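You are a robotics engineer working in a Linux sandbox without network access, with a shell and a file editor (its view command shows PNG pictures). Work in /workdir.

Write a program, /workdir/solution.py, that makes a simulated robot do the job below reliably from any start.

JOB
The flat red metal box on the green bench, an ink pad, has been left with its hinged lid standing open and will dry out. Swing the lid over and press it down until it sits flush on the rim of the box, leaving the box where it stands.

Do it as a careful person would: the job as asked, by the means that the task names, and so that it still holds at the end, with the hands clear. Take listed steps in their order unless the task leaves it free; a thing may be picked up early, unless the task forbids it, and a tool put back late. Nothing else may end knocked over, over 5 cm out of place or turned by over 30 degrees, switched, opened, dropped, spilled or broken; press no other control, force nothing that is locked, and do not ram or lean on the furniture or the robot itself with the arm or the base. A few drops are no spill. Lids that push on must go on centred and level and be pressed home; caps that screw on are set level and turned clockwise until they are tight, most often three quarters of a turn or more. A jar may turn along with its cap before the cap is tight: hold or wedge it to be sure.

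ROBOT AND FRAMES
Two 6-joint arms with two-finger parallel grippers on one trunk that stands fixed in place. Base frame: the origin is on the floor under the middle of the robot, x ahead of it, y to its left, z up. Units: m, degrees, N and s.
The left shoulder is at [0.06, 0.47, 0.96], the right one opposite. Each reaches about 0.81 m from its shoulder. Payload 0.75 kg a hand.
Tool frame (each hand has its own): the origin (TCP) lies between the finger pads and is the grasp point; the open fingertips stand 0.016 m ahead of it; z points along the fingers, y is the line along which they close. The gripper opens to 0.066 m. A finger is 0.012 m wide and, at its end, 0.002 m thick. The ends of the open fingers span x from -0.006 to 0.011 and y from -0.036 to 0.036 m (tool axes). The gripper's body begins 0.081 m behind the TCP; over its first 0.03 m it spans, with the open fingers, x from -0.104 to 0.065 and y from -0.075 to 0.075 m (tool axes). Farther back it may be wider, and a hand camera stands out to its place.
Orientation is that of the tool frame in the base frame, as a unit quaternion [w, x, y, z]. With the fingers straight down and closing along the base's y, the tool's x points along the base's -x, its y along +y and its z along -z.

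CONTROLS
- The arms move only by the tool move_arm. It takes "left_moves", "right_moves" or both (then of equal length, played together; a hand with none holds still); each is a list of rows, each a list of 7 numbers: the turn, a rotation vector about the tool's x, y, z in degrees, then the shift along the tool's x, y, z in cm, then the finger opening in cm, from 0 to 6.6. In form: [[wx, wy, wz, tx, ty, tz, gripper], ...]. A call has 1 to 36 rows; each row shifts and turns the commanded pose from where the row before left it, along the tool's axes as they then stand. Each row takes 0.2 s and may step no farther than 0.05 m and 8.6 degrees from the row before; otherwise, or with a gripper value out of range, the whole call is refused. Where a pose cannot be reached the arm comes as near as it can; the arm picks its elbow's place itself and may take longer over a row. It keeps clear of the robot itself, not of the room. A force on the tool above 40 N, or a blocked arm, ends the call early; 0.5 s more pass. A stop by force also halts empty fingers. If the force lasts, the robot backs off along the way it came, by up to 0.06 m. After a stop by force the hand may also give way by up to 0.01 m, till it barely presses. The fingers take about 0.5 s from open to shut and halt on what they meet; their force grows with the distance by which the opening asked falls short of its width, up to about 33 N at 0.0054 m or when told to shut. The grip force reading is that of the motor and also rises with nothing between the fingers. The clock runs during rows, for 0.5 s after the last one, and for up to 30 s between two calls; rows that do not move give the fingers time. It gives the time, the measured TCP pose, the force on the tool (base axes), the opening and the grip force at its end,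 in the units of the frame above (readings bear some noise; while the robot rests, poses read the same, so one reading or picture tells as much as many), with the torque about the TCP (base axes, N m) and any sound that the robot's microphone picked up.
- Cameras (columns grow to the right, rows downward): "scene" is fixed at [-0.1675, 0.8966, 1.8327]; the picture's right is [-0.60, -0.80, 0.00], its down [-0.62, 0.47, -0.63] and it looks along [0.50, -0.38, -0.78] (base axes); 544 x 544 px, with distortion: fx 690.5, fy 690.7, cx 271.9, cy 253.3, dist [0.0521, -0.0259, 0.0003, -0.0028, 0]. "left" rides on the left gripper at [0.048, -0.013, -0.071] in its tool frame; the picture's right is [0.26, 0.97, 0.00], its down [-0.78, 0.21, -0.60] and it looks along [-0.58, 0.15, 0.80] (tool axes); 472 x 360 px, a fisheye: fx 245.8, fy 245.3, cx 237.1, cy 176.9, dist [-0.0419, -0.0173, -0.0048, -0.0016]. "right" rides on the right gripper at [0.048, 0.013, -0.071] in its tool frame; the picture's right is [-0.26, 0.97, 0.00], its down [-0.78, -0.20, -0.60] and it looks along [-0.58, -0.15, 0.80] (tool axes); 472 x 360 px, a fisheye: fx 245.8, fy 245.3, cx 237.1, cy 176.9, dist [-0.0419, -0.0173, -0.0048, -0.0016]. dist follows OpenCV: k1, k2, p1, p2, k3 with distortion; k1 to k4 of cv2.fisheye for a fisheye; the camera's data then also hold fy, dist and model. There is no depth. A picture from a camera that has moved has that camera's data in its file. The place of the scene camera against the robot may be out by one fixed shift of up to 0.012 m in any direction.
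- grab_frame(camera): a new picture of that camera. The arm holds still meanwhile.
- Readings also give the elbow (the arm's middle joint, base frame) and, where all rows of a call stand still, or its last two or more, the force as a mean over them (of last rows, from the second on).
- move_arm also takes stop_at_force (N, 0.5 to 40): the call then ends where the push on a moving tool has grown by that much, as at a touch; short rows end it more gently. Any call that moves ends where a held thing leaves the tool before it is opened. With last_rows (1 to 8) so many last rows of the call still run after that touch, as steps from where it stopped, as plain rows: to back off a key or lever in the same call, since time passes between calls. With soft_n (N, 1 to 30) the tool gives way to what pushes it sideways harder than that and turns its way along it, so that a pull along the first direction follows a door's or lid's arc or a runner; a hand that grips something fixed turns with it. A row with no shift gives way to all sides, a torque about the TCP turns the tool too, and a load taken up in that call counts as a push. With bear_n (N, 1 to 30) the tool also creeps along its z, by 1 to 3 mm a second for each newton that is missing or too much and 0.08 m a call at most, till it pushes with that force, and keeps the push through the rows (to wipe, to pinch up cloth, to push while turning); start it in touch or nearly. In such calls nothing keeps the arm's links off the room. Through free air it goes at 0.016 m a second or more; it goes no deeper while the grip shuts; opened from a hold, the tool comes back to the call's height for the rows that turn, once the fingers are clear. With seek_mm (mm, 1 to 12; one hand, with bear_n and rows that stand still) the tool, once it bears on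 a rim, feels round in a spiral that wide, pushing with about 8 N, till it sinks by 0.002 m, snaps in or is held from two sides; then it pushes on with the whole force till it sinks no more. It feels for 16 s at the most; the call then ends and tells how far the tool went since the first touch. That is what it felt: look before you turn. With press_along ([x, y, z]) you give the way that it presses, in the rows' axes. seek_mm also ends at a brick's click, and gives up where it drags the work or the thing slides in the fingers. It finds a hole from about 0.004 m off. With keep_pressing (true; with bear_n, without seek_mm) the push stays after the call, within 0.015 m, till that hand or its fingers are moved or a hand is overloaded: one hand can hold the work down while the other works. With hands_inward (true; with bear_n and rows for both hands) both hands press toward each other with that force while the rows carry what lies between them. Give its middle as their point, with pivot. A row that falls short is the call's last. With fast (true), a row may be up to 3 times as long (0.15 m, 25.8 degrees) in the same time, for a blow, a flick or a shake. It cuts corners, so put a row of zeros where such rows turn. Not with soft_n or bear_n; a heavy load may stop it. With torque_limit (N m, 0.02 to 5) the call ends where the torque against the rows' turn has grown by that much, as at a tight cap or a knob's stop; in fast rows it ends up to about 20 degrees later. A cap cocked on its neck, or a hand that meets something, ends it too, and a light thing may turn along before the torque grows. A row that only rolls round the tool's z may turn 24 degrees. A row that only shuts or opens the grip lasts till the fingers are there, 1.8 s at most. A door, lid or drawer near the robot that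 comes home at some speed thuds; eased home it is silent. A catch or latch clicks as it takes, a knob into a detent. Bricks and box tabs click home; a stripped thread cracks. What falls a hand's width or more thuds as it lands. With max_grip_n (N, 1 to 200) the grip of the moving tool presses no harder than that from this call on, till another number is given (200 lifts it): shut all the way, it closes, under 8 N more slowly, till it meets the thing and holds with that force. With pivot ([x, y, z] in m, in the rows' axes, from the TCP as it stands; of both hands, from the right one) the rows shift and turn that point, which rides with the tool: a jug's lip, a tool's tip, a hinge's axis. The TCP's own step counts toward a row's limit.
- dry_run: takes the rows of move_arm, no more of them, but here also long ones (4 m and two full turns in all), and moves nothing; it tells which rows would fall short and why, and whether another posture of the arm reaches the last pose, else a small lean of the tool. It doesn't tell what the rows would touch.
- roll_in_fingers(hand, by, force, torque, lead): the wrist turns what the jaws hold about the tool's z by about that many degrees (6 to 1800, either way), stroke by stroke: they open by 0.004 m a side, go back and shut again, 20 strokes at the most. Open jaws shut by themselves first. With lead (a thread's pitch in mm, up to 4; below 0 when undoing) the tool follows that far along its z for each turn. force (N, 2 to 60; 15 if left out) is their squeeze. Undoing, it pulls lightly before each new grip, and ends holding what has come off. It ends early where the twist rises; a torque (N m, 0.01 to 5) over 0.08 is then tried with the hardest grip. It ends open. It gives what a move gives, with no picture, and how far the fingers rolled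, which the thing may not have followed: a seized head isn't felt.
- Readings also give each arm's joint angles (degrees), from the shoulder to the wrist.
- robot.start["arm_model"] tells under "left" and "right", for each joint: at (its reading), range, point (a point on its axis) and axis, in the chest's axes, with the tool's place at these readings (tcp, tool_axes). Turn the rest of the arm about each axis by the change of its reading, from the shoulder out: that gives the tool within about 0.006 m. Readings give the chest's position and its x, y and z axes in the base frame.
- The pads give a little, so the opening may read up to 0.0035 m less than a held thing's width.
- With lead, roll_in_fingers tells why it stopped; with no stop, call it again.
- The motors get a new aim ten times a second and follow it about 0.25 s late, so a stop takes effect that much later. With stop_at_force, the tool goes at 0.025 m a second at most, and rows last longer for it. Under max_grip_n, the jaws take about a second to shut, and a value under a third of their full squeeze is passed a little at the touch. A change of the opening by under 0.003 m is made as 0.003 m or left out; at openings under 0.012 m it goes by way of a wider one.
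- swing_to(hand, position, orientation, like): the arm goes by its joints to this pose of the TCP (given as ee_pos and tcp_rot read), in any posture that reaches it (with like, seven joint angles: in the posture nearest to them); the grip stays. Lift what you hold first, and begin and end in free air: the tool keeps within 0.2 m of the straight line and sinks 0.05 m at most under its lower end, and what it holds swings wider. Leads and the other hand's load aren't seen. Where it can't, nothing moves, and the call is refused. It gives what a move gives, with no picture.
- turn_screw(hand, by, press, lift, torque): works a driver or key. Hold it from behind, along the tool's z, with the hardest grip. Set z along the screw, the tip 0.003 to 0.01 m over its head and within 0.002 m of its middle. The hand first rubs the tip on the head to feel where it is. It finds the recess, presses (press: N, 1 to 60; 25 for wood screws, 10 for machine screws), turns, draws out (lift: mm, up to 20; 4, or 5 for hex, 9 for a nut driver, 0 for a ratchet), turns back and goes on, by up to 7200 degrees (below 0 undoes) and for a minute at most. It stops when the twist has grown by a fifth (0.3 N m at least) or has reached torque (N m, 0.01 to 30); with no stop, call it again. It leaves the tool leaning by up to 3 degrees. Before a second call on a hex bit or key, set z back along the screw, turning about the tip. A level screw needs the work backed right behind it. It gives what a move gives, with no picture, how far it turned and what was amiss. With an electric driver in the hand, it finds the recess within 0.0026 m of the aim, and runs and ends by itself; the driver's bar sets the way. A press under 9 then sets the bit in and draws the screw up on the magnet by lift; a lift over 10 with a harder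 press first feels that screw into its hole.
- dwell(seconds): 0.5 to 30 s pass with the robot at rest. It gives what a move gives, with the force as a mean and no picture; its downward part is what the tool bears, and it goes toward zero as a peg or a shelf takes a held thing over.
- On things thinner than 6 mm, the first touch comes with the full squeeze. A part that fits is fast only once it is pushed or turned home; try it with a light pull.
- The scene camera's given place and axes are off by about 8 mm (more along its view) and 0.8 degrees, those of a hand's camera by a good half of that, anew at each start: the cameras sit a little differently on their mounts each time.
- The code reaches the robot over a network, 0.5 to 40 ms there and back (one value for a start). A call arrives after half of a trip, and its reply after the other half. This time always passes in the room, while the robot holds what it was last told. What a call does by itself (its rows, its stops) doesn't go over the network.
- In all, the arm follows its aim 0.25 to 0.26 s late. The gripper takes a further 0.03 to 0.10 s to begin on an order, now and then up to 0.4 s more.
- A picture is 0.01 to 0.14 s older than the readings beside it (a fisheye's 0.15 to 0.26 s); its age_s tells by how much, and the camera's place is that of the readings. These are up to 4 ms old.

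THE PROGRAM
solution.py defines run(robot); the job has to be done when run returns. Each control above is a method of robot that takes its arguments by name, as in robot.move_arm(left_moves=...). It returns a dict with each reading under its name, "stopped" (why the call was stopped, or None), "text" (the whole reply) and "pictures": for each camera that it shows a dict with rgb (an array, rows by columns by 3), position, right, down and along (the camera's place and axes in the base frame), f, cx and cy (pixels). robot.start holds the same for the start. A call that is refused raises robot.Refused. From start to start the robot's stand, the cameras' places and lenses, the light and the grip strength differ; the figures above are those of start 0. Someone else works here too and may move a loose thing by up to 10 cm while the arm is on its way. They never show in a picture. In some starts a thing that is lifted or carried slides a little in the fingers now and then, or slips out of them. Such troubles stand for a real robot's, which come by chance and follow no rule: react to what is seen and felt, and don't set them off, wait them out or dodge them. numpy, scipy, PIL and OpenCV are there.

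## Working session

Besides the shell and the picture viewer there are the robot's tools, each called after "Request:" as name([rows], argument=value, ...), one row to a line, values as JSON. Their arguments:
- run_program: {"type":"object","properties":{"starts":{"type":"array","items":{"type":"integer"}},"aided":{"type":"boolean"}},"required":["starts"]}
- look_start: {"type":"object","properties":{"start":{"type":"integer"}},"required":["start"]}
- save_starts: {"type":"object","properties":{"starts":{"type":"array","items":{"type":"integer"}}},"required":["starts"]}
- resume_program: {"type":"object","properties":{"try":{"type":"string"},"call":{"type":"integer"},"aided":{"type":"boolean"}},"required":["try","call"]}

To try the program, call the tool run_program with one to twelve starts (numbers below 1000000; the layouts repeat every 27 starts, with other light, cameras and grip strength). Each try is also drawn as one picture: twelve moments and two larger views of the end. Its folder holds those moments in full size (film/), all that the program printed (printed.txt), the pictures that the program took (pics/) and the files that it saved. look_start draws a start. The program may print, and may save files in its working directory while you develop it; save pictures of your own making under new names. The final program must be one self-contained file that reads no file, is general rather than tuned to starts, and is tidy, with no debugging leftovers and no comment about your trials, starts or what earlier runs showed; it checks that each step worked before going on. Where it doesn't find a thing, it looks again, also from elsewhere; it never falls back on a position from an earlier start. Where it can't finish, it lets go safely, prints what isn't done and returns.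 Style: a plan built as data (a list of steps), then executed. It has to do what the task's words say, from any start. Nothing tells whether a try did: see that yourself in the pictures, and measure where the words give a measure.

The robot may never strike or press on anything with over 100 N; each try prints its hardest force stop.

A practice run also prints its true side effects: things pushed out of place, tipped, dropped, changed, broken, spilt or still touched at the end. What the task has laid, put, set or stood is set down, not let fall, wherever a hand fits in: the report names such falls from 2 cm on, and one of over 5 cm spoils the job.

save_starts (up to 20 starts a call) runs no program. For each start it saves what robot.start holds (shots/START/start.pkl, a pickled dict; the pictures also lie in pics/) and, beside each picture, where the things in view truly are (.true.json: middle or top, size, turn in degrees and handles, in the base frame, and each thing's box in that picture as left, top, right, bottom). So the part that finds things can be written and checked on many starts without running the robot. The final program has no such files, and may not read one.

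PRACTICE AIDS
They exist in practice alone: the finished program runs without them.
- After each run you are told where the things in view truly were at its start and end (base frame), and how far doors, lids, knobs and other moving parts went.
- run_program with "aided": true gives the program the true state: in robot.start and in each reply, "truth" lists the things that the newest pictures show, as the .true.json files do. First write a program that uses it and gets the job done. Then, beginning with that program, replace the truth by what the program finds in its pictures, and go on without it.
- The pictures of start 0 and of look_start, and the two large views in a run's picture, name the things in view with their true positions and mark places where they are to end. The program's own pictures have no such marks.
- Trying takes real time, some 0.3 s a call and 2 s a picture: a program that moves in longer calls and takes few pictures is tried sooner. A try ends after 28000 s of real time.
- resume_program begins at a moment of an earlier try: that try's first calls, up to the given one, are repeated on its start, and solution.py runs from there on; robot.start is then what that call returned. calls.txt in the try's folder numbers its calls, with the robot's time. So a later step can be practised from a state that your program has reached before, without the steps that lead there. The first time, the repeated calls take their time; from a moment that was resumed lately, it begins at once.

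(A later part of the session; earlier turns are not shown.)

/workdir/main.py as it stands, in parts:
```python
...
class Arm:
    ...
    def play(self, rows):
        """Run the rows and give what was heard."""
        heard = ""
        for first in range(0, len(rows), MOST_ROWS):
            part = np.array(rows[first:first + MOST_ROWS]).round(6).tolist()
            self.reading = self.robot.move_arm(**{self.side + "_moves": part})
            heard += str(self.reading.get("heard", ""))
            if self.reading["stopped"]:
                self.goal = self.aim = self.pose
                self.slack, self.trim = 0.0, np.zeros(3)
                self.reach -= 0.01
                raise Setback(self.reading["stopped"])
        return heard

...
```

```bash
cd /workdir && cp main.py solution.py && awk 'length>110' solution.py; grep -n -i -e truth -e pickle -e 'open(' -e 'print(' solution.py; sed -n '/^class Job/,$p' solution.py
```

```text
590:            print(f"Could not {step.name}: {trouble}.")
600:            print("The lid is shut and sits flush.")
603:    print("Not done: " + "; ".join(step.name for step in left[:-1] or left) + ".")
class Job:
    """The steps of the plan, and what they have found out so far."""

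    def __init__(self, robot):
        self.robot = robot
        self.arms = [Arm(robot, side) for side in ("left", "right")]
        self.arm = self.pad = None
        self.headings = np.arange(0, 360, 15)
        self.heard = ""

    def view(self, camera):
        return View(self.robot.grab_frame(camera=camera)["pictures"][camera])

    def in_reach(self, point):
        return min(length(point - arm.shoulder) for arm in self.arms) < 0.9

    def lid_is_up(self):
        return self.pad.angle > PRESSABLE

    def track(self, lid_doubt=10):
        """Measure the pad anew from the hand, beginning where it was last seen."""
        view, doubt = self.view(self.arm.side), (15, 15, 15, 4, 4, 4, lid_doubt)
        pad, quality = best_of(fit(view, self.pad, doubt, (span, span, 14, 10, 6, 4, 3, 2, 2))
                               for span in (16, 40))
        if quality < 0.55:
            raise Setback("the ink pad is not where it was last seen")
        self.pad = pad.levelled(self.arm.pose[0])

    def lookouts(self):
        """Cameras to look through, one after the other, moving the hands in between."""
        yield "scene"
        for arm in self.arms:
            arm.park()
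        yield "scene"
        for arm in self.arms:
            for bearing in (-45, 0, 45):
                arm.park(turn([0, 0, bearing * np.sign(arm.shoulder[1])])[:, 0])
                yield arm.side
        yield "scene"

    def find(self):
        for camera in self.lookouts():
            pad, quality = search(self.view(camera), BENCH_LEVEL, self.in_reach, self.headings)
            if quality > 0.5:
                self.pad = pad.levelled(pad.hinge)
                return
        raise Setback("the ink pad is nowhere in sight")

    def choose_arm(self):
        self.arm, idle = sorted(self.arms, key=lambda arm: length(self.pad.hinge - arm.shoulder))
        if length(flat(idle.pose[0] - self.pad.hinge)) < 0.4:
            idle.park()

    def survey(self):
        """Look down on the pad from the hand, following it if it lies elsewhere by now."""
        arm = self.arm
        for _ in range(3):
            middle = self.pad.middle
            arm.move(arm.pointing(middle - arm.outward(middle) * 0.07 + UP * 0.13), opening=OPEN)
            pad, quality = search(self.view(arm.side), middle[2],
                                  lambda point: length(point - middle) < 0.2, self.headings)
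            if quality < 0.4:
                break
            self.pad = pad.levelled(arm.pose[0])
            if quality > 0.7 and length(flat(self.pad.middle - middle)) < 0.05:
                return
        raise Setback("the hand's camera does not make out the ink pad")

    def astride(self, axes, above=0.0):
        """The pose with the lid's free edge between the open fingers, close to the far one."""
        back, along = self.pad.axes[:, 0], self.pad.axes[:, 1]
        y, z = axes[:, 1] * np.sign(axes[:, 1] @ back), axes[:, 2]
        crossing = self.pad.lid_edge + along * ASIDE * (z @ along) / z[2]
        return crossing + y * (GAP - OPEN / 2) + z * (OVERLAP / -z[2] - FINGER_AHEAD) + UP * above, axes

    def straddling_axes(self):
        """Fingers across the lid, leaning only as the reach demands and mostly along the hinge.

        A lean to the back brings the near finger close to the lid, so it is traded against reach.
        """
        back, along = self.pad.axes[:, 0], self.pad.axes[:, 1]
        outward = self.arm.outward(self.pad.hinge)
        ahead, aside = (axis if axis @ outward > 0 else -axis for axis in (back, along))
        for lean in range(36):
            slopes = np.tan(np.radians([lean, min(2.5 * lean, 45)]))
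            z = unit(ahead * slopes[0] + aside * slopes[1] - UP)
            x = unit(np.cross(back, z))
            x *= -np.sign(x @ aside)
            axes = np.column_stack([x, np.cross(z, x), z])
            if length(self.arm.stretch(self.astride(axes))) < self.arm.reach + 0.001 * lean:
                break
        return axes

    def straddle(self):
        """Line up over the lid's edge by sight, then lower the open fingers on either side of it."""
        arm, axes = self.arm, self.straddling_axes()
        arm.move(self.astride(axes, OVERLAP + 0.035))
        self.track()
        for _ in range(3):
            arm.move(self.astride(axes, OVERLAP + 0.012), step=0.012)
            self.track()
            if length(flat(self.astride(axes)[0] - arm.goal[0])) < 0.006:
                break
        arm.correct(0.6)
        arm.move(self.astride(axes), step=0.008)
        self.track()
        miss = (arm.pose[0] - self.astride(axes)[0]) @ self.pad.axes
        if np.any(np.abs(miss) > [0.012, 0.02, 0.012]):
            raise Setback("the lid's edge is not between the fingers")

    def swing(self):
        """Draw the lid forward with the far finger, rising with its edge until it is past upright."""
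        arm, hinge, back = self.arm, self.pad.hinge, self.pad.axes[:, 0]
        position, axes = arm.goal
        overhang = max(0.0, (self.pad.lid_edge - hinge) @ back)
        raised = position + UP * min(0.014, 0.55 * overhang)
        arm.move((raised - back * 0.57 * (GAP + overhang), axes),
                 (raised - back * (GAP + overhang + 0.008), axes), step=0.005)
        self.pad = replace(self.pad, angle=min(self.pad.angle - 6, 80))
        self.track()
        if length(flat(self.pad.hinge - hinge)) > 0.012:
            raise Setback("the box moves along with its lid")
        # With the lid down, the pad looks much the same back to front, so keep in mind how it faces.
        self.headings = turn_of(self.pad.axes)[2] + np.arange(-75, 76, 15)
        rest = (self.pad.lid_edge - self.pad.hinge) @ back + 0.07
        self.heard = arm.move((arm.goal[0] - back * rest - UP * 0.012, axes), step=0.006)
        self.heard += arm.lift(0.05)
        self.survey()
        if self.lid_is_up():
            raise Setback("the lid has not swung over")

    def press_spot(self, angle, above):
        """A point above the place where the fingers are to press, with the lid at this angle."""
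        pad = replace(self.pad, angle=max(angle, 0))
        return pad.place([-PRESS_RADIUS, 0, LID.high[2]], on_lid=True) + UP * above

    def press(self):
        """Follow the lid down with the shut fingers, then press a little harder each time till it clicks."""
        arm = self.arm
        arm.move(arm.pointing(self.press_spot(self.pad.angle, 0.055)))
        # From above, the angle of a lid that is nearly shut hardly shows: keep the one last measured.
        self.track(lid_doubt=0.2 if self.pad.angle < NEARLY_SHUT else 10)
        axes = arm.pointing(self.press_spot(self.pad.angle, 0.055))[1]

        def over(angle, above=0.0):
            return self.press_spot(angle, above) - FINGER_AHEAD * axes[:, 2], axes

        arm.move(over(self.pad.angle, 0.055), opening=SHUT)
        arm.move(over(self.pad.angle, 0.015), step=0.01)
        arm.correct(0.8)
        self.heard += arm.move(*[over(angle) for angle in np.linspace(self.pad.angle, 0, 4)], step=0.005)
        for depth in np.arange(0.004, 0.05, 0.004):
            if arm.push > (PRESS_FIRM if "click" in self.heard else PRESS_HARDEST):
                break
            self.heard += arm.move(over(0, -depth))
        pressed = arm.push > PRESS_FIRM
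        arm.move(over(0, 0.01), step=0.008)
        arm.lift(0.035)
        if not pressed:
            raise Setback("the fingers met nothing to press on")

    def inspect(self):
        """Measure the lid's angle from low in front, where a gap over the rim shows best."""
        arm, middle = self.arm, self.pad.middle
        arm.move(arm.pointing(middle - arm.outward(middle) * 0.08 + UP * 0.045, least_lean=25), opening=OPEN)
        self.pad = replace(self.pad, angle=FLUSH)
        self.track()
        if self.pad.angle > FLUSH:
            self.heard = ""
            raise Setback(f"the lid is still ajar by {self.pad.angle:.1f} degrees")

    def withdraw(self):
        if self.arm:
            self.arm.lift(max(0.02, self.pad.hinge[2] + 0.17 - self.arm.pose[0][2]))


class Step(NamedTuple):
    name: str
    action: Callable
    needed: Callable = lambda job: True


WITHDRAW = Step("lift the hand clear", Job.withdraw)
PLAN = [
    Step("find the ink pad", Job.find),
    Step("make room for the nearer arm", Job.choose_arm),
    Step("measure the pad from the hand", Job.survey),
    Step("set the fingers astride the lid", Job.straddle, Job.lid_is_up),
    Step("swing the lid over", Job.swing, Job.lid_is_up),
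    Step("press the lid home", Job.press),
    Step("see that the lid is flush", Job.inspect),
    WITHDRAW,
]


def execute(steps, job):
    """Do the steps in order until one fails; gives those that are left."""
    for index, step in enumerate(steps):
        try:
            if step.needed(job):
                step.action(job)
        except (Setback, job.robot.Refused) as trouble:
            print(f"Could not {step.name}: {trouble}.")
            return steps[index:]
    return []


def run(robot):
    job = Job(robot)
    for _ in range(ATTEMPTS):
        left = execute(PLAN, job)
        if not left:
            print("The lid is shut and sits flush.")
            return
        execute([WITHDRAW], job)
    print("Not done: " + "; ".join(step.name for step in left[:-1] or left) + ".")
```

```bash
cd /workdir && sed -i 's/                self.reach -= 0.01$/                self.reach -= 0.01      # friction may be the cause: keep the arm more bent from now on/' main.py && cp main.py solution.py && awk 'length>110' solution.py; python3 -c "import solution"
```

```text
(no output)
```

Request:
run_program(starts=[27003,27006,27008,27012,27014,27015,27019,27022,27024,27025,27026,27028])

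```text
start 27003: the program ran to its end; ended at 44 s after 29 calls; force stops 0; side effects: none; picture: runs/015_start27003/film.png
truly, at the start (base frame, m): ink pad lid middle [0.484, 0.066, 0.803], turned to 110.4 degrees (shut 0.0, open 120.0); module holder middle [0.591, 0.461, 0.775], turned -90.0 degrees; ink pad middle [0.423, 0.068, 0.765], turned -93.0 degrees; tape strip middle [0.59, -0.112, 0.76], turned -93.0 degrees; test button middle [0.769, 0.531, 0.822], slid to -0.0 (shut 0.0, open 0.002); reject tub middle [0.804, 0.334, 0.777], turned -89.0 degrees; pass tub middle [0.635, 0.659, 0.777], turned -96.0 degrees
truly, at the end (base frame, m): ink pad lid middle [0.423, 0.068, 0.775], turned to -0.0 degrees (shut 0.0, open 120.0); ink pad middle [0.424, 0.068, 0.765], turned -93.0 degrees; tape strip middle [0.59, -0.112, 0.76], turned -93.0 degrees; screwdriver direction switch middle [0.428, -0.52, 0.8], slid to -0.004 (shut -0.004, open 0.004); screwdriver trigger middle [0.479, -0.486, 0.803], turned to -0.0 degrees (shut 0.0, open 3.0); module holder middle [0.591, 0.461, 0.775], turned -90.0 degrees; auto-feed screwdriver middle [0.522, -0.437, 0.782], turned -143.0 degrees
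truly, parts that move: ink pad lid turns from 0 (shut) to 120 (open) degrees: 110.4 at the start, -0 to 110.4 on the way, -0 at the end; test button slides from 0 (shut) to 2 (open) mm: -0 at the start, -0 to -0 on the way, -0 at the end; screwdriver direction switch slides from -4 (shut) to 4 (open) mm: -4 at the start, -4 to -4 on the way, -4 at the end; screwdriver trigger turns from 0 (shut) to 3 (open) degrees: -0 at the start, -0 to -0 on the way, -0 at the end
The lid is shut and sits flush.

start 27006: the program ran to its end; ended at 41 s after 26 calls; force stops 0; side effects: none; picture: runs/015_start27006/film.png
truly, at the start (base frame, m): ink pad lid middle [0.57, -0.721, 0.803], turned to 110.4 degrees (shut 0.0, open 120.0); screwdriver direction switch middle [0.098, -1.072, 0.8], slid to -0.004 (shut -0.004, open 0.004); screwdriver trigger middle [0.157, -1.087, 0.803], turned to -0.0 degrees (shut 0.0, open 3.0); auto-feed screwdriver middle [0.223, -1.086, 0.782], turned 169.0 degrees; clear screw tube middle [0.199, -1.131, 0.823]; separator door middle [0.288, -1.208, 0.974], turned to 0.0 degrees (shut 0.0, open 110.0); tape strip middle [0.509, -0.919, 0.76], turned -141.0 degrees
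truly, at the end (base frame, m): ink pad lid middle [0.531, -0.674, 0.775], turned to -0.0 degrees (shut 0.0, open 120.0); ink pad middle [0.532, -0.675, 0.765], turned -141.0 degrees; tape strip middle [0.509, -0.919, 0.76], turned -141.0 degrees; round sticker middle [0.588, -0.913, 0.76], turned -71.0 degrees
truly, parts that move: ink pad lid turns from 0 (shut) to 120 (open) degrees: 110.4 at the start, -0 to 110.4 on the way, -0 at the end; screwdriver direction switch slides from -4 (shut) to 4 (open) mm: -4 at the start, -4 to -4 on the way, -4 at the end; screwdriver trigger turns from 0 (shut) to 3 (open) degrees: -0 at the start, -0 to -0 on the way, -0 at the end; separator door turns from 0 (shut) to 110 (open) degrees: 0 at the start, 0 to 0 on the way, 0 at the end
The lid is shut and sits flush.

start 27008: the program ran to its end; ended at 44 s after 27 calls; force stops 0; side effects: none; picture: runs/015_start27008/film.png
truly, at the start (base frame, m): ink pad lid middle [0.639, 0.679, 0.803], turned to 110.4 degrees (shut 0.0, open 120.0); module holder middle [0.438, 1.036, 0.775], turned -45.0 degrees
truly, at the end (base frame, m): ink pad lid middle [0.593, 0.638, 0.775], turned to -0.0 degrees (shut 0.0, open 120.0); ink pad middle [0.594, 0.639, 0.765], turned -48.0 degrees; tape strip middle [0.839, 0.627, 0.76], turned -48.0 degrees
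truly, parts that move: ink pad lid turns from 0 (shut) to 120 (open) degrees: 110.4 at the start, -0 to 110.4 on the way, -0 at the end
The lid is shut and sits flush.

start 27012: the program ran to its end; ended at 44 s after 28 calls; force stops 0; side effects: none; picture: runs/015_start27012/film.png
truly, at the start (base frame, m): ink pad lid middle [0.475, -0.065, 0.803], turned to 110.4 degrees (shut 0.0, open 120.0); tape strip middle [0.585, -0.241, 0.76], turned -92.0 degrees; torn foam tray middle [0.677, -0.398, 0.767], turned -95.0 degrees; separator door middle [0.66, -0.597, 0.974], turned to 0.0 degrees (shut 0.0, open 110.0); round sticker middle [0.633, -0.178, 0.76], turned -21.0 degrees; clear screw tube middle [0.544, -0.614, 0.823]; auto-feed screwdriver middle [0.525, -0.567, 0.782], turned -141.0 degrees; screwdriver trigger middle [0.483, -0.617, 0.803], turned to -0.0 degrees (shut 0.0, open 3.0); ink pad middle [0.415, -0.064, 0.765], turned -91.0 degrees; screwdriver direction switch middle [0.433, -0.652, 0.8], slid to -0.004 (shut -0.004, open 0.004)
truly, at the end (base frame, m): ink pad lid middle [0.414, -0.064, 0.775], turned to -0.0 degrees (shut 0.0, open 120.0); ink pad middle [0.415, -0.064, 0.765], turned -91.0 degrees; tape strip middle [0.585, -0.241, 0.76], turned -92.0 degrees
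truly, parts that move: ink pad lid turns from 0 (shut) to 120 (open) degrees: 110.4 at the start, -0 to 110.4 on the way, -0 at the end; separator door turns from 0 (shut) to 110 (open) degrees: 0 at the start, 0 to 0 on the way, 0 at the end; screwdriver trigger turns from 0 (shut) to 3 (open) degrees: -0 at the start, -0 to -0 on the way, -0 at the end; screwdriver direction switch slides from -4 (shut) to 4 (open) mm: -4 at the start, -4 to -4 on the way, -4 at the end
The lid is shut and sits flush.

start 27014: the program ran to its end; ended at 43 s after 29 calls; force stops 0; side effects: none; picture: runs/015_start27014/film.png
truly, at the start (base frame, m): ink pad lid middle [0.529, 0.037, 0.803], turned to 110.4 degrees (shut 0.0, open 120.0); ink pad middle [0.469, 0.031, 0.765], turned -84.0 degrees; tape strip middle [0.662, -0.121, 0.76], turned -84.0 degrees
truly, at the end (base frame, m): ink pad lid middle [0.468, 0.031, 0.775], turned to -0.0 degrees (shut 0.0, open 120.0); ink pad middle [0.469, 0.031, 0.765], turned -84.0 degrees; tape strip middle [0.662, -0.121, 0.76], turned -84.0 degrees; module holder middle [0.573, 0.445, 0.775], turned -81.0 degrees
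truly, parts that move: ink pad lid turns from 0 (shut) to 120 (open) degrees: 110.4 at the start, -0 to 110.4 on the way, -0 at the end
The lid is shut and sits flush.

start 27015: the program ran to its end; ended at 45 s after 30 calls; force stops 0; side effects: none; picture: runs/015_start27015/film.png
truly, at the start (base frame, m): ink pad lid middle [0.499, 0.037, 0.803], turned to 110.4 degrees (shut 0.0, open 120.0); ink pad middle [0.439, 0.034, 0.765], turned -87.0 degrees; tape strip middle [0.621, -0.13, 0.76], turned -88.0 degrees
truly, at the end (base frame, m): ink pad lid middle [0.438, 0.034, 0.775], turned to -0.0 degrees (shut 0.0, open 120.0); ink pad middle [0.439, 0.034, 0.765], turned -87.0 degrees; round sticker middle [0.664, -0.064, 0.76], turned -17.0 degrees; tape strip middle [0.621, -0.13, 0.76], turned -88.0 degrees; module holder middle [0.569, 0.441, 0.775], turned -84.0 degrees
truly, parts that move: ink pad lid turns from 0 (shut) to 120 (open) degrees: 110.4 at the start, -0 to 110.4 on the way, -0 at the end
The lid is shut and sits flush.

start 27019: the program ran to its end; ended at 44 s after 28 calls; force stops 0; side effects: none; picture: runs/015_start27019/film.png
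truly, at the start (base frame, m): ink pad lid middle [0.56, 0.01, 0.803], turned to 110.4 degrees (shut 0.0, open 120.0); ink pad middle [0.5, 0.012, 0.765], turned -92.0 degrees; tape strip middle [0.668, -0.166, 0.76], turned -92.0 degrees
truly, at the end (base frame, m): ink pad lid middle [0.498, 0.012, 0.775], turned to -0.0 degrees (shut 0.0, open 120.0); ink pad middle [0.5, 0.012, 0.765], turned -92.0 degrees; tape strip middle [0.668, -0.166, 0.76], turned -92.0 degrees; module holder middle [0.661, 0.407, 0.775], turned -89.0 degrees
truly, parts that move: ink pad lid turns from 0 (shut) to 120 (open) degrees: 110.4 at the start, -0 to 110.4 on the way, -0 at the end
The lid is shut and sits flush.

start 27022: the program ran to its end; ended at 44 s after 28 calls; force stops 0; side effects: none; picture: runs/015_start27022/film.png
truly, at the start (base frame, m): ink pad lid middle [0.523, -0.001, 0.803], turned to 110.4 degrees (shut 0.0, open 120.0); ink pad middle [0.463, -0.001, 0.765], turned -90.0 degrees; tape strip middle [0.636, -0.175, 0.76], turned -91.0 degrees
truly, at the end (base frame, m): ink pad lid middle [0.462, -0.001, 0.775], turned to -0.0 degrees (shut 0.0, open 120.0); ink pad middle [0.463, -0.001, 0.765], turned -90.0 degrees; tape strip middle [0.636, -0.175, 0.76], turned -91.0 degrees
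truly, parts that move: ink pad lid turns from 0 (shut) to 120 (open) degrees: 110.4 at the start, -0 to 110.4 on the way, -0 at the end
The lid is shut and sits flush.

start 27024: the program ran to its end; ended at 43 s after 29 calls; force stops 0; side effects: none; picture: runs/015_start27024/film.png
truly, at the start (base frame, m): ink pad lid middle [0.529, -0.1, 0.803], turned to 110.4 degrees (shut 0.0, open 120.0); ink pad middle [0.469, -0.093, 0.765], turned -97.0 degrees; tape strip middle [0.621, -0.285, 0.76], turned -97.0 degrees
truly, at the end (base frame, m): ink pad lid middle [0.468, -0.093, 0.775], turned to -0.0 degrees (shut 0.0, open 120.0); ink pad middle [0.47, -0.093, 0.765], turned -97.0 degrees; tape strip middle [0.621, -0.285, 0.76], turned -97.0 degrees
truly, parts that move: ink pad lid turns from 0 (shut) to 120 (open) degrees: 110.4 at the start, -0 to 110.4 on the way, -0 at the end
The lid is shut and sits flush.

start 27025: the program ran to its end; ended at 46 s after 30 calls; force stops 0; side effects: none; picture: runs/015_start27025/film.png
truly, at the start (base frame, m): ink pad lid middle [0.556, -0.005, 0.803], turned to 110.4 degrees (shut 0.0, open 120.0); ink pad middle [0.497, 0.002, 0.765], turned -97.0 degrees; module holder middle [0.694, 0.381, 0.775], turned -94.0 degrees; tape strip middle [0.648, -0.191, 0.76], turned -97.0 degrees
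truly, at the end (base frame, m): ink pad lid middle [0.495, 0.002, 0.775], turned to -0.0 degrees (shut 0.0, open 120.0); ink pad middle [0.496, 0.002, 0.765], turned -97.0 degrees; round sticker middle [0.702, -0.133, 0.76], turned -27.0 degrees; tape strip middle [0.648, -0.191, 0.76], turned -97.0 degrees; module holder middle [0.694, 0.381, 0.775], turned -94.0 degrees
truly, parts that move: ink pad lid turns from 0 (shut) to 120 (open) degrees: 110.4 at the start, -0 to 110.4 on the way, -0 at the end
The lid is shut and sits flush.

start 27026: the program ran to its end; ended at 45 s after 30 calls; force stops 0; side effects: none; picture: runs/015_start27026/film.png
truly, at the start (base frame, m): ink pad lid middle [0.515, -0.015, 0.803], turned to 110.4 degrees (shut 0.0, open 120.0); ink pad middle [0.456, -0.011, 0.765], turned -94.0 degrees; tape strip middle [0.616, -0.196, 0.76], turned -95.0 degrees; module holder middle [0.634, 0.377, 0.775], turned -91.0 degrees
truly, at the end (base frame, m): ink pad lid middle [0.454, -0.011, 0.775], turned to -0.0 degrees (shut 0.0, open 120.0); ink pad middle [0.456, -0.011, 0.765], turned -94.0 degrees; tape strip middle [0.616, -0.196, 0.76], turned -95.0 degrees; round sticker middle [0.667, -0.135, 0.76], turned -24.0 degrees
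truly, parts that move: ink pad lid turns from 0 (shut) to 120 (open) degrees: 110.4 at the start, -0 to 110.4 on the way, -0 at the end
The lid is shut and sits flush.

start 27028: the program ran to its end; ended at 43 s after 27 calls; force stops 0; side effects: none; picture: runs/015_start27028/film.png
truly, at the start (base frame, m): ink pad lid middle [0.627, 0.698, 0.803], turned to 110.4 degrees (shut 0.0, open 120.0)
truly, at the end (base frame, m): ink pad lid middle [0.581, 0.658, 0.775], turned to -0.0 degrees (shut 0.0, open 120.0); ink pad middle [0.582, 0.659, 0.765], turned -48.0 degrees; tape strip middle [0.826, 0.645, 0.76], turned -49.0 degrees; round sticker middle [0.818, 0.723, 0.76], turned 22.0 degrees
truly, parts that move: ink pad lid turns from 0 (shut) to 120 (open) degrees: 110.4 at the start, -0 to 110.4 on the way, -0 at the end
The lid is shut and sits flush.
```

```bash
cd /workdir && ls -lat | head -30 && cmp solution.py main.py && echo same && wc -l solution.py && cat solution.py
```

```text
total 84
drwxr-xr-x 85 agent agent  4096 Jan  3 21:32 runs
-rw-r--r--  1 agent agent 27717 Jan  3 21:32 solution.py
drwxr-xr-x  7 agent agent  4096 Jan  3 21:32 .
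-rw-r--r--  1 agent agent 27717 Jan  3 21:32 main.py
drwxr-xr-x  2 agent agent  4096 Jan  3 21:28 dev
drwxr-xr-x 42 agent agent  4096 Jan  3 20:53 shots
drwxr-xr-x 22 root  root   4096 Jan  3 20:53 ..
drwxr-xr-x  2 agent agent  4096 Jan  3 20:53 pics
drwxr-xr-x  3 agent agent  4096 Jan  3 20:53 start0
same
603 solution.py
"""Shut the hinged lid of the red ink pad without shifting the box.

A model of the pad is fitted to the pictures, which gives its hinge and the angle of its lid.
One finger swings the lid over, the shut fingers press it down until it clicks, and a low
look from the hand shows whether it sits flush. Units: metres, degrees and newtons.
"""
from dataclasses import dataclass, replace
from typing import Callable, NamedTuple

import cv2
import numpy as np
from scipy.ndimage import map_coordinates
from scipy.spatial.transform import Rotation


class Block(NamedTuple):
    on_lid: bool
    low: np.ndarray
    high: np.ndarray


UP = np.array([0.0, 0.0, 1.0])

# The shape of the shut pad: origin mid-hinge, x to the back, y along the hinge, z up.
BASE = Block(False, np.array([-0.0748, -0.055, -0.0065]), np.array([-0.003, 0.055, -0.0015]))
LID = Block(True, np.array([-0.075, -0.055, 0.0]), np.array([-0.003, 0.055, 0.0096]))
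TAB = Block(True, np.array([-0.083, -0.014, 0.008]), np.array([-0.075, 0.014, 0.0096]))
HINGE = Block(False, np.array([-0.003, -0.05, -0.0015]), np.array([0.0, 0.05, 0.002]))
MIDDLE = np.array([-0.039, 0.0, 0.0])
BENCH_LEVEL = 0.77      # only seeds the fit, which takes the distance from the pad's size

# The arms.
FINGER_AHEAD = 0.016    # from the TCP to the fingertips
WRIST_BEHIND = 0.200    # from the TCP to the wrist's centre
UPPER_ARM, FOREARM = 0.306, 0.300
EASY_REACH = 0.545      # shoulder to wrist; in a straighter arm, friction reads as a large force
OPEN, SHUT = 0.066, 0.0
SLACK_RISING, SLACK_SINKING = 2.1, -0.4     # how far the shoulder joint stays below its command
MOST_ROWS = 36

# The job.
GAP = 0.013             # between the far finger and the lid's edge as the hand comes down
OVERLAP = 0.033         # how far that finger reaches down behind the lid
ASIDE = 0.040           # how far off its middle a fully leaning finger crosses the lid's edge
PRESSABLE = 50          # a lid below this angle can be pushed down from above
NEARLY_SHUT = 15        # a lid below this angle looks like the top of the box
PRESS_RADIUS = 0.060    # from the hinge to where the fingers press
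PRESS_FIRM = 13         # the push that ends the press once the catch has clicked
PRESS_HARDEST = 34      # the push that ends it without a click
FLUSH = 1.2             # the largest measured angle at which the lid counts as shut
ATTEMPTS = 5


def length(vector):
    return np.linalg.norm(vector)


def unit(vector):
    return np.asarray(vector, float) / length(vector)


def flat(vector):
    return np.asarray(vector, float) * [1, 1, 0]


def turn(degrees):
    return Rotation.from_rotvec(degrees, degrees=True).as_matrix()


def turn_of(matrix):
    return Rotation.from_matrix(matrix).as_rotvec(degrees=True)


class Setback(Exception):
    """A step did not have the effect it should have had."""


# ---------------------------------------------------------------- seeing

@dataclass(frozen=True)
class Pad:
    """Where the ink pad lies in the base frame, and how far its lid is open."""
    hinge: np.ndarray
    axes: np.ndarray
    angle: float

    def place(self, points, on_lid=False):
        """Points of the pad's shape in the base frame."""
        points = np.asarray(points, float)
        swung = points @ turn([0, self.angle, 0]).T
        return self.hinge + np.where(np.asarray(on_lid)[..., None], swung, points) @ self.axes.T

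    @property
    def middle(self):
        return self.place(MIDDLE)

    @property
    def lid_edge(self):
        return self.place([TAB.low[0], 0, TAB.high[2]], on_lid=True)

    def nudged(self, step):
        """The pad after a shift (3 x millimetres), a turn (3 x degrees) and a swing of the lid."""
        return Pad(self.hinge + step[:3] / 1000, turn(step[3:6]) @ self.axes, self.angle + step[6])

    def levelled(self, about):
        """The pad lies level, so a tilt in its fit is an error of the viewer's pose: take it out."""
        fix = Rotation.align_vectors([UP], [self.axes[:, 2]])[0].as_matrix()
        return Pad(about + fix @ (self.hinge - about), fix @ self.axes, self.angle)


class View:
    """A picture, sorted by colour, with the geometry of its camera."""

    def __init__(self, picture):
        self.origin = np.array(picture["position"], float)
        self.axes = np.array([picture[key] for key in ("right", "down", "along")], float)
        self.focal = np.array([picture["f"], picture.get("fy", picture["f"])])
        self.centre = np.array([picture["cx"], picture["cy"]])
        self.dist = np.array(picture.get("dist", np.zeros(5)), float)
        self.fisheye = picture.get("model") == "fisheye"
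        r, g, b = cv2.split(cv2.GaussianBlur(picture["rgb"].astype(np.float32), (0, 0), 0.7))
        self.redness, self.brightness = r - g, (r + g) / 2
        self.red = (r - np.maximum(g, b) > 0.17 * r + 8) & (np.abs(g - b) < 0.5 * (r - np.minimum(g, b)))
        self.green = g - r > 0.12 * g + 2
        self.dark = ~self.red & ~self.green & (np.maximum(r, g) < 95)

    def project(self, points):
        local = (points - self.origin) @ self.axes.T
        if self.fisheye:
            side = np.maximum(np.hypot(local[:, 0], local[:, 1]), 1e-9)
            theta = np.minimum(np.arctan2(side, local[:, 2]), 1.35)
            bent = theta * np.polyval([*self.dist[::-1], 1], theta ** 2)
            image = local[:, :2] * (bent / side)[:, None]
        else:
            k1, k2, p1, p2, k3 = self.dist
            x, y = np.clip(local[:, :2] / np.maximum(local[:, 2:], 1e-3), -1, 1).T
            r2 = x * x + y * y
            gain = np.polyval([k3, k2, k1, 1], r2)
            image = np.column_stack([x * gain + 2 * p1 * x * y + p2 * (r2 + 2 * x * x),
                                     y * gain + 2 * p2 * x * y + p1 * (r2 + 2 * y * y)])
        return image * self.focal + self.centre

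    def on_level(self, pixel, height):
        """The point at the given height that a pixel shows."""
        image = ((np.asarray(pixel, float) - self.centre) / self.focal).reshape(1, 1, 2)
        undistort = cv2.fisheye.undistortPoints if self.fisheye else cv2.undistortPoints
        ray = np.array([*undistort(image, np.eye(3), self.dist).ravel(), 1.0]) @ self.axes
        return self.origin + ray * (height - self.origin[2]) / min(ray[2], -1e-3)


def sample(image, pixels, outside=0):
    order = 1 if image.dtype.kind == "f" else 0
    return map_coordinates(image, [pixels[..., 1], pixels[..., 0]], order=order, cval=outside)


def silhouette(view, pad):
    mask = np.zeros(view.red.shape, np.uint8)
    grid = np.array(np.meshgrid(*[(0, 0.5, 1)] * 3)).reshape(3, -1).T
    for on_lid, low, high in (BASE, LID, TAB, HINGE):
        pixels = view.project(pad.place(low + grid * (high - low), on_lid))
        cv2.fillConvexPoly(mask, cv2.convexHull(np.round(pixels * 8).astype(np.int32)), 1, shift=3)
    return mask


def outline(view, pad):
    """Points on the pad's outline and on the crease between the top and front of a lowered lid.

    For each: its place in the shape, whether it is on the lid, whether it is on the crease,
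    its pixel and the outward normal there.
    """
    points = []
    for block in (BASE, LID, TAB):
        on_lid, low, high = block
        eye = (view.origin - pad.hinge) @ pad.axes @ turn([0, pad.angle * on_lid, 0])
        facing = np.array([eye < low, eye > high])
        from_the_front = eye[2] > high[2] and eye[0] < low[0] - 0.04
        shows_crease = block is LID and pad.angle < NEARLY_SHUT and from_the_front
        for k in range(3):
            i, j = (k + 1) % 3, (k + 2) % 3
            count = max(1, round((high[k] - low[k]) / 0.003))
            for a, b in ((0, 0), (0, 1), (1, 0), (1, 1)):
                crease = shows_crease and (k, a, b) == (1, 1, 0)
                if facing[a, i] == facing[b, j] and not crease:
                    continue
                share = np.zeros((count, 3))
                share[:, i], share[:, j], share[:, k] = a, b, (np.arange(count) + 0.5) / count
                points += [(point, on_lid, crease, np.eye(3)[k], (low + high) / 2)
                           for point in low + share * (high - low) if not crease or abs(point[1]) > 0.02]
    local, on_lid, crease, direction, middle = map(np.array, zip(*points))
    pixels = view.project(pad.place(local, on_lid))
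    along = view.project(pad.place(local + 1e-4 * direction, on_lid)) - pixels
    inside = np.where(crease[:, None], flat(middle - local), middle - local)
    inward = view.project(pad.place(local + 0.01 * inside, on_lid)) - pixels
    normal = along[:, ::-1] * [1, -1] / (np.linalg.norm(along, axis=1, keepdims=True) + 1e-12)
    normal *= -np.sign((normal * inward).sum(axis=1))[:, None]
    mask = silhouette(view, pad)
    keep = crease | (sample(mask, pixels + 2 * normal) + sample(mask, pixels + 4 * normal) == 0)
    return local[keep], on_lid[keep], crease[keep], pixels[keep], normal[keep]


def edges(view, crease, pixels, normal, span):
    """For each outline point: how many pixels farther out the picture's edge is, and if there is one."""
    offsets = np.arange(-span - 2, span + 2.01, 0.5)
    spots = pixels[:, None] + normal[:, None] * offsets[:, None]
    red, dark = sample(view.red, spots), sample(view.dark, spots, outside=1)
    level = np.where(crease[:, None], sample(view.brightness, spots), sample(view.redness, spots))
    fall = level[:, :-2] - level[:, 2:]
    valid = red[:, :-8] & ~dark[:, 8:] & (red[:, 8:] == crease[:, None])
    best = np.argmax(fall[:, 3:-3] * valid, axis=1)
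    rows = np.arange(len(best))
    before, peak, after = (fall[rows, best + k] for k in (2, 3, 4))
    fine = np.clip(0.5 * (before - after) / np.minimum(before - 2 * peak + after, -1e-3), -1, 1)
    return offsets[best + 4] + 0.5 * fine, valid[rows, best] & (peak > 5)


def fit(view, pad, doubt, spans=(10, 10, 6, 6, 4, 3, 2, 2)):
    """Pull the model onto the picture's edges; gives the pad and how well it matches, from 0 to 1.

    doubt tells how freely each of the numbers of Pad.nudged may change, and spans how many
    pixels away an edge is sought in each round.
    """
    prior = np.diag(1 / np.array(doubt, float) ** 2)
    total = np.zeros(7)
    for span in spans:
        local, on_lid, crease, pixels, normal = outline(view, pad)
        gap, found = edges(view, crease, pixels, normal, span)
        if found.sum() < 20:
            return pad, 0.0
        moved = [view.project(pad.nudged(0.01 * change).place(local, on_lid)) for change in np.eye(7)]
        slope = ((moved - pixels) * normal).sum(axis=2).T / 0.01
        step = np.zeros(7)
        for _ in range(4):
            weighted = slope.T * found / (1 + ((gap - slope @ step) / (0.3 * span)) ** 2)
            step = np.linalg.solve(weighted @ slope + prior, weighted @ gap - prior @ total)
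        pad, total = pad.nudged(step), total + step
    matched = (found & (np.abs(gap - slope @ step) < 1.2)).sum()
    in_sight = (found | ~sample(view.dark, pixels + 2 * normal, outside=1)).sum()
    mask = silhouette(view, pad)
    around = cv2.dilate(mask, np.ones((21, 21))) > mask
    covered = view.red[mask > 0].sum()
    overlap = covered / max(1, covered + view.green[mask > 0].sum() + view.red[around].sum())
    return pad, overlap * matched / max(in_sight, 0.3 * len(pixels))


def best_of(fits):
    return max(fits, key=lambda result: result[1], default=(None, 0.0))


def search(view, height, plausible, headings):
    """Try the model, at these headings and at several openings, on every red patch at a plausible place."""
    joined = cv2.morphologyEx(view.red.astype(np.uint8), cv2.MORPH_CLOSE, np.ones((7, 7)))
    count, labels, stats, centroids = cv2.connectedComponentsWithStats(joined)
    guesses = []
    for n in range(1, count):
        x, y, width, depth, area = stats[n]
        middle = view.on_level(centroids[n], height)
        area = area * (length(middle - view.origin) / view.focal[0]) ** 2
        if not (0.0015 < area < 0.03 and plausible(middle)):
            continue
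        margin = int(0.6 * max(width, depth))
        evidence = np.where(labels == n, 0.9, -0.1 - view.green).astype(np.float32)
        evidence = np.pad(evidence, margin)[y:y + depth + 2 * margin, x:x + width + 2 * margin]
        for angle in (0, 40, 75, 110):
            matches = []
            for heading in headings:
                axes = turn([0, 0, heading])
                mask = silhouette(view, Pad(middle - axes @ MIDDLE, axes, angle))
                left, top, w, h = cv2.boundingRect(mask)
                if 0 < h <= evidence.shape[0] and 0 < w <= evidence.shape[1]:
                    shape = mask[top:top + h, left:left + w].astype(np.float32)
                    _, score, _, corner = cv2.minMaxLoc(cv2.matchTemplate(evidence, shape, cv2.TM_CCORR))
                    moved = view.on_level(centroids[n] + corner + [x - left, y - top] - margin, height)
                    matches.append((score, Pad(moved - axes @ MIDDLE, axes, angle)))
            guesses += [pad for _, pad in sorted(matches, key=lambda match: -match[0])[:4]]
    return best_of(fit(view, pad, (30, 30, 20, 3, 3, 10, 15)) for pad in guesses)


# ---------------------------------------------------------------- moving

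class Arm:
    """One arm, moved to poses in the base frame. A pose is (position, tool axes as columns).

    goal is where the tool should be; aim is what has been commanded to get the soft arm there.
    """

    def __init__(self, robot, side):
        self.robot, self.side, self.reading = robot, side, robot.start
        self.shoulder = np.array(robot.start["chest position"]) + robot.start["arm_model"][side]["point"][1]
        self.goal = self.aim = self.pose
        self.opening = OPEN
        self.reach = EASY_REACH
        self.slack = 0.0
        self.trim = np.zeros(3)

    @property
    def pose(self):
        w, x, y, z = self.reading[self.side + "_tcp_rot"]
        return np.array(self.reading[self.side + "_ee_pos"]), Rotation.from_quat([x, y, z, w]).as_matrix()

    @property
    def push(self):
        """How hard the tool presses down."""
        return self.reading[self.side + "_force"][2]

    def outward(self, point):
        return unit(flat(point - self.shoulder))

    def stretch(self, pose):
        """From the shoulder to the wrist."""
        return pose[0] - WRIST_BEHIND * pose[1][:, 2] - self.shoulder

    def elevation(self, pose):
        """The upper arm's angle above the level."""
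        wrist = self.stretch(pose)
        bend = (UPPER_ARM ** 2 + wrist @ wrist - FOREARM ** 2) / (2 * UPPER_ARM * length(wrist))
        return np.degrees(np.arcsin(unit(wrist)[2]) + np.arccos(min(bend, 1.0)))

    def pointing(self, tip, least_lean=0):
        """The pose with the fingertips at this point, as upright as an easy reach allows."""
        outward = self.outward(tip)
        for lean in np.radians(np.arange(least_lean, 61)):
            z, y = outward * np.sin(lean) - UP * np.cos(lean), np.cross(UP, outward)
            pose = tip - FINGER_AHEAD * z, np.column_stack([np.cross(y, z), y, z])
            if length(self.stretch(pose)) < self.reach:
                break
        return pose

    def rows_to_goal(self, step):
        """Rows that take the aim to the goal, raised about the shoulder by that joint's slack."""
        position, axes = self.aim
        raised = turn(self.slack * unit(np.cross(self.stretch(self.goal), UP)))
        self.aim = self.shoulder + raised @ (self.goal[0] + self.trim - self.shoulder), raised @ self.goal[1]
        shift, spin = self.aim[0] - position, turn_of(axes.T @ self.aim[1])
        count = int(np.ceil(max(1, length(shift) / step, length(spin) / 8)))
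        return [[*(spin / count), *(100 * shift / count @ axes @ turn(spin * n / count)), 100 * self.opening]
                for n in range(count)]

    def play(self, rows):
        """Run the rows and give what was heard."""
        heard = ""
        for first in range(0, len(rows), MOST_ROWS):
            part = np.array(rows[first:first + MOST_ROWS]).round(6).tolist()
            self.reading = self.robot.move_arm(**{self.side + "_moves": part})
            heard += str(self.reading.get("heard", ""))
            if self.reading["stopped"]:
                self.goal = self.aim = self.pose
                self.slack, self.trim = 0.0, np.zeros(3)
                self.reach -= 0.01      # friction may be the cause: keep the arm more bent from now on
                raise Setback(self.reading["stopped"])
        return heard

    def move(self, *poses, step=0.03, opening=None):
        """Go through the poses in straight lines, come to rest and give what was heard."""
        if opening is not None:
            self.opening = opening
        rows = []
        for position, axes in poses:
            origin, origin_axes = self.goal
            spin = turn_of(origin_axes.T @ axes)
            count = int(np.ceil(max(1, length(position - origin) / step, length(spin) / 6)))
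            for share in np.arange(1, count + 1) / count:
                goal = origin + share * (position - origin), origin_axes @ turn(share * spin)
                rise = self.elevation(goal) - self.elevation(self.goal)
                slack = SLACK_RISING if rise > 0 else SLACK_SINKING
                if abs(rise) > 0.05 and slack != self.slack:
                    self.slack = slack
                    rows += self.rows_to_goal(0.03)
                self.goal = goal
                rows += self.rows_to_goal(0.045)
        return self.play(rows + [[0, 0, 0, 0, 0, 0, 100 * self.opening]] * 2)

    def correct(self, share):
        """Make up for this share of the present miss, until the hand is next lifted."""
        self.trim += share * (self.goal[0] - self.pose[0])

    def lift(self, height):
        self.trim = np.zeros(3)
        return self.move((self.goal[0] + UP * height, self.goal[1]), step=0.015)

    def park(self, outward=None):
        """Draw the hand back to a place high over the bench, near its own shoulder."""
        outward = self.outward(self.goal[0]) if outward is None else outward
        self.move(self.pointing(self.shoulder + outward * 0.3 + UP * 0.07), opening=OPEN)


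# ---------------------------------------------------------------- the job

class Job:
    """The steps of the plan, and what they have found out so far."""

    def __init__(self, robot):
        self.robot = robot
        self.arms = [Arm(robot, side) for side in ("left", "right")]
        self.arm = self.pad = None
        self.headings = np.arange(0, 360, 15)
        self.heard = ""

    def view(self, camera):
        return View(self.robot.grab_frame(camera=camera)["pictures"][camera])

    def in_reach(self, point):
        return min(length(point - arm.shoulder) for arm in self.arms) < 0.9

    def lid_is_up(self):
        return self.pad.angle > PRESSABLE

    def track(self, lid_doubt=10):
        """Measure the pad anew from the hand, beginning where it was last seen."""
        view, doubt = self.view(self.arm.side), (15, 15, 15, 4, 4, 4, lid_doubt)
        pad, quality = best_of(fit(view, self.pad, doubt, (span, span, 14, 10, 6, 4, 3, 2, 2))
                               for span in (16, 40))
        if quality < 0.55:
            raise Setback("the ink pad is not where it was last seen")
        self.pad = pad.levelled(self.arm.pose[0])

    def lookouts(self):
        """Cameras to look through, one after the other, moving the hands in between."""
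        yield "scene"
        for arm in self.arms:
            arm.park()
        yield "scene"
        for arm in self.arms:
            for bearing in (-45, 0, 45):
                arm.park(turn([0, 0, bearing * np.sign(arm.shoulder[1])])[:, 0])
                yield arm.side
        yield "scene"

    def find(self):
        for camera in self.lookouts():
            pad, quality = search(self.view(camera), BENCH_LEVEL, self.in_reach, self.headings)
            if quality > 0.5:
                self.pad = pad.levelled(pad.hinge)
                return
        raise Setback("the ink pad is nowhere in sight")

    def choose_arm(self):
        self.arm, idle = sorted(self.arms, key=lambda arm: length(self.pad.hinge - arm.shoulder))
        if length(flat(idle.pose[0] - self.pad.hinge)) < 0.4:
            idle.park()

    def survey(self):
        """Look down on the pad from the hand, following it if it lies elsewhere by now."""
        arm = self.arm
        for _ in range(3):
            middle = self.pad.middle
            arm.move(arm.pointing(middle - arm.outward(middle) * 0.07 + UP * 0.13), opening=OPEN)
            pad, quality = search(self.view(arm.side), middle[2],
                                  lambda point: length(point - middle) < 0.2, self.headings)
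            if quality < 0.4:
                break
            self.pad = pad.levelled(arm.pose[0])
            if quality > 0.7 and length(flat(self.pad.middle - middle)) < 0.05:
                return
        raise Setback("the hand's camera does not make out the ink pad")

    def astride(self, axes, above=0.0):
        """The pose with the lid's free edge between the open fingers, close to the far one."""
        back, along = self.pad.axes[:, 0], self.pad.axes[:, 1]
        y, z = axes[:, 1] * np.sign(axes[:, 1] @ back), axes[:, 2]
        crossing = self.pad.lid_edge + along * ASIDE * (z @ along) / z[2]
        return crossing + y * (GAP - OPEN / 2) + z * (OVERLAP / -z[2] - FINGER_AHEAD) + UP * above, axes

    def straddling_axes(self):
        """Fingers across the lid, leaning only as the reach demands and mostly along the hinge.

        A lean to the back brings the near finger close to the lid, so it is traded against reach.
        """
        back, along = self.pad.axes[:, 0], self.pad.axes[:, 1]
        outward = self.arm.outward(self.pad.hinge)
        ahead, aside = (axis if axis @ outward > 0 else -axis for axis in (back, along))
        for lean in range(36):
            slopes = np.tan(np.radians([lean, min(2.5 * lean, 45)]))
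            z = unit(ahead * slopes[0] + aside * slopes[1] - UP)
            x = unit(np.cross(back, z))
            x *= -np.sign(x @ aside)
            axes = np.column_stack([x, np.cross(z, x), z])
            if length(self.arm.stretch(self.astride(axes))) < self.arm.reach + 0.001 * lean:
                break
        return axes

    def straddle(self):
        """Line up over the lid's edge by sight, then lower the open fingers on either side of it."""
        arm, axes = self.arm, self.straddling_axes()
        arm.move(self.astride(axes, OVERLAP + 0.035))
        self.track()
        for _ in range(3):
            arm.move(self.astride(axes, OVERLAP + 0.012), step=0.012)
            self.track()
            if length(flat(self.astride(axes)[0] - arm.goal[0])) < 0.006:
                break
        arm.correct(0.6)
        arm.move(self.astride(axes), step=0.008)
        self.track()
        miss = (arm.pose[0] - self.astride(axes)[0]) @ self.pad.axes
        if np.any(np.abs(miss) > [0.012, 0.02, 0.012]):
            raise Setback("the lid's edge is not between the fingers")

    def swing(self):
        """Draw the lid forward with the far finger, rising with its edge until it is past upright."""
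        arm, hinge, back = self.arm, self.pad.hinge, self.pad.axes[:, 0]
        position, axes = arm.goal
        overhang = max(0.0, (self.pad.lid_edge - hinge) @ back)
        raised = position + UP * min(0.014, 0.55 * overhang)
        arm.move((raised - back * 0.57 * (GAP + overhang), axes),
                 (raised - back * (GAP + overhang + 0.008), axes), step=0.005)
        self.pad = replace(self.pad, angle=min(self.pad.angle - 6, 80))
        self.track()
        if length(flat(self.pad.hinge - hinge)) > 0.012:
            raise Setback("the box moves along with its lid")
        # With the lid down, the pad looks much the same back to front, so keep in mind how it faces.
        self.headings = turn_of(self.pad.axes)[2] + np.arange(-75, 76, 15)
        rest = (self.pad.lid_edge - self.pad.hinge) @ back + 0.07
        self.heard = arm.move((arm.goal[0] - back * rest - UP * 0.012, axes), step=0.006)
        self.heard += arm.lift(0.05)
        self.survey()
        if self.lid_is_up():
            raise Setback("the lid has not swung over")

    def press_spot(self, angle, above):
        """A point above the place where the fingers are to press, with the lid at this angle."""
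        pad = replace(self.pad, angle=max(angle, 0))
        return pad.place([-PRESS_RADIUS, 0, LID.high[2]], on_lid=True) + UP * above

    def press(self):
        """Follow the lid down with the shut fingers, then press a little harder each time till it clicks."""
        arm = self.arm
        arm.move(arm.pointing(self.press_spot(self.pad.angle, 0.055)))
        # From above, the angle of a lid that is nearly shut hardly shows: keep the one last measured.
        self.track(lid_doubt=0.2 if self.pad.angle < NEARLY_SHUT else 10)
        axes = arm.pointing(self.press_spot(self.pad.angle, 0.055))[1]

        def over(angle, above=0.0):
            return self.press_spot(angle, above) - FINGER_AHEAD * axes[:, 2], axes

        arm.move(over(self.pad.angle, 0.055), opening=SHUT)
        arm.move(over(self.pad.angle, 0.015), step=0.01)
        arm.correct(0.8)
        self.heard += arm.move(*[over(angle) for angle in np.linspace(self.pad.angle, 0, 4)], step=0.005)
        for depth in np.arange(0.004, 0.05, 0.004):
            if arm.push > (PRESS_FIRM if "click" in self.heard else PRESS_HARDEST):
                break
            self.heard += arm.move(over(0, -depth))
        pressed = arm.push > PRESS_FIRM
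        arm.move(over(0, 0.01), step=0.008)
        arm.lift(0.035)
        if not pressed:
            raise Setback("the fingers met nothing to press on")

    def inspect(self):
        """Measure the lid's angle from low in front, where a gap over the rim shows best."""
        arm, middle = self.arm, self.pad.middle
        arm.move(arm.pointing(middle - arm.outward(middle) * 0.08 + UP * 0.045, least_lean=25), opening=OPEN)
        self.pad = replace(self.pad, angle=FLUSH)
        self.track()
        if self.pad.angle > FLUSH:
            self.heard = ""
            raise Setback(f"the lid is still ajar by {self.pad.angle:.1f} degrees")

    def withdraw(self):
        if self.arm:
            self.arm.lift(max(0.02, self.pad.hinge[2] + 0.17 - self.arm.pose[0][2]))


class Step(NamedTuple):
    name: str
    action: Callable
    needed: Callable = lambda job: True


WITHDRAW = Step("lift the hand clear", Job.withdraw)
PLAN = [
    Step("find the ink pad", Job.find),
    Step("make room for the nearer arm", Job.choose_arm),
    Step("measure the pad from the hand", Job.survey),
    Step("set the fingers astride the lid", Job.straddle, Job.lid_is_up),
    Step("swing the lid over", Job.swing, Job.lid_is_up),
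    Step("press the lid home", Job.press),
    Step("see that the lid is flush", Job.inspect),
    WITHDRAW,
]


def execute(steps, job):
    """Do the steps in order until one fails; gives those that are left."""
    for index, step in enumerate(steps):
        try:
            if step.needed(job):
                step.action(job)
        except (Setback, job.robot.Refused) as trouble:
            print(f"Could not {step.name}: {trouble}.")
            return steps[index:]
    return []


def run(robot):
    job = Job(robot)
    for _ in range(ATTEMPTS):
        left = execute(PLAN, job)
        if not left:
            print("The lid is shut and sits flush.")
            return
        execute([WITHDRAW], job)
    print("Not done: " + "; ".join(step.name for step in left[:-1] or left) + ".")
```

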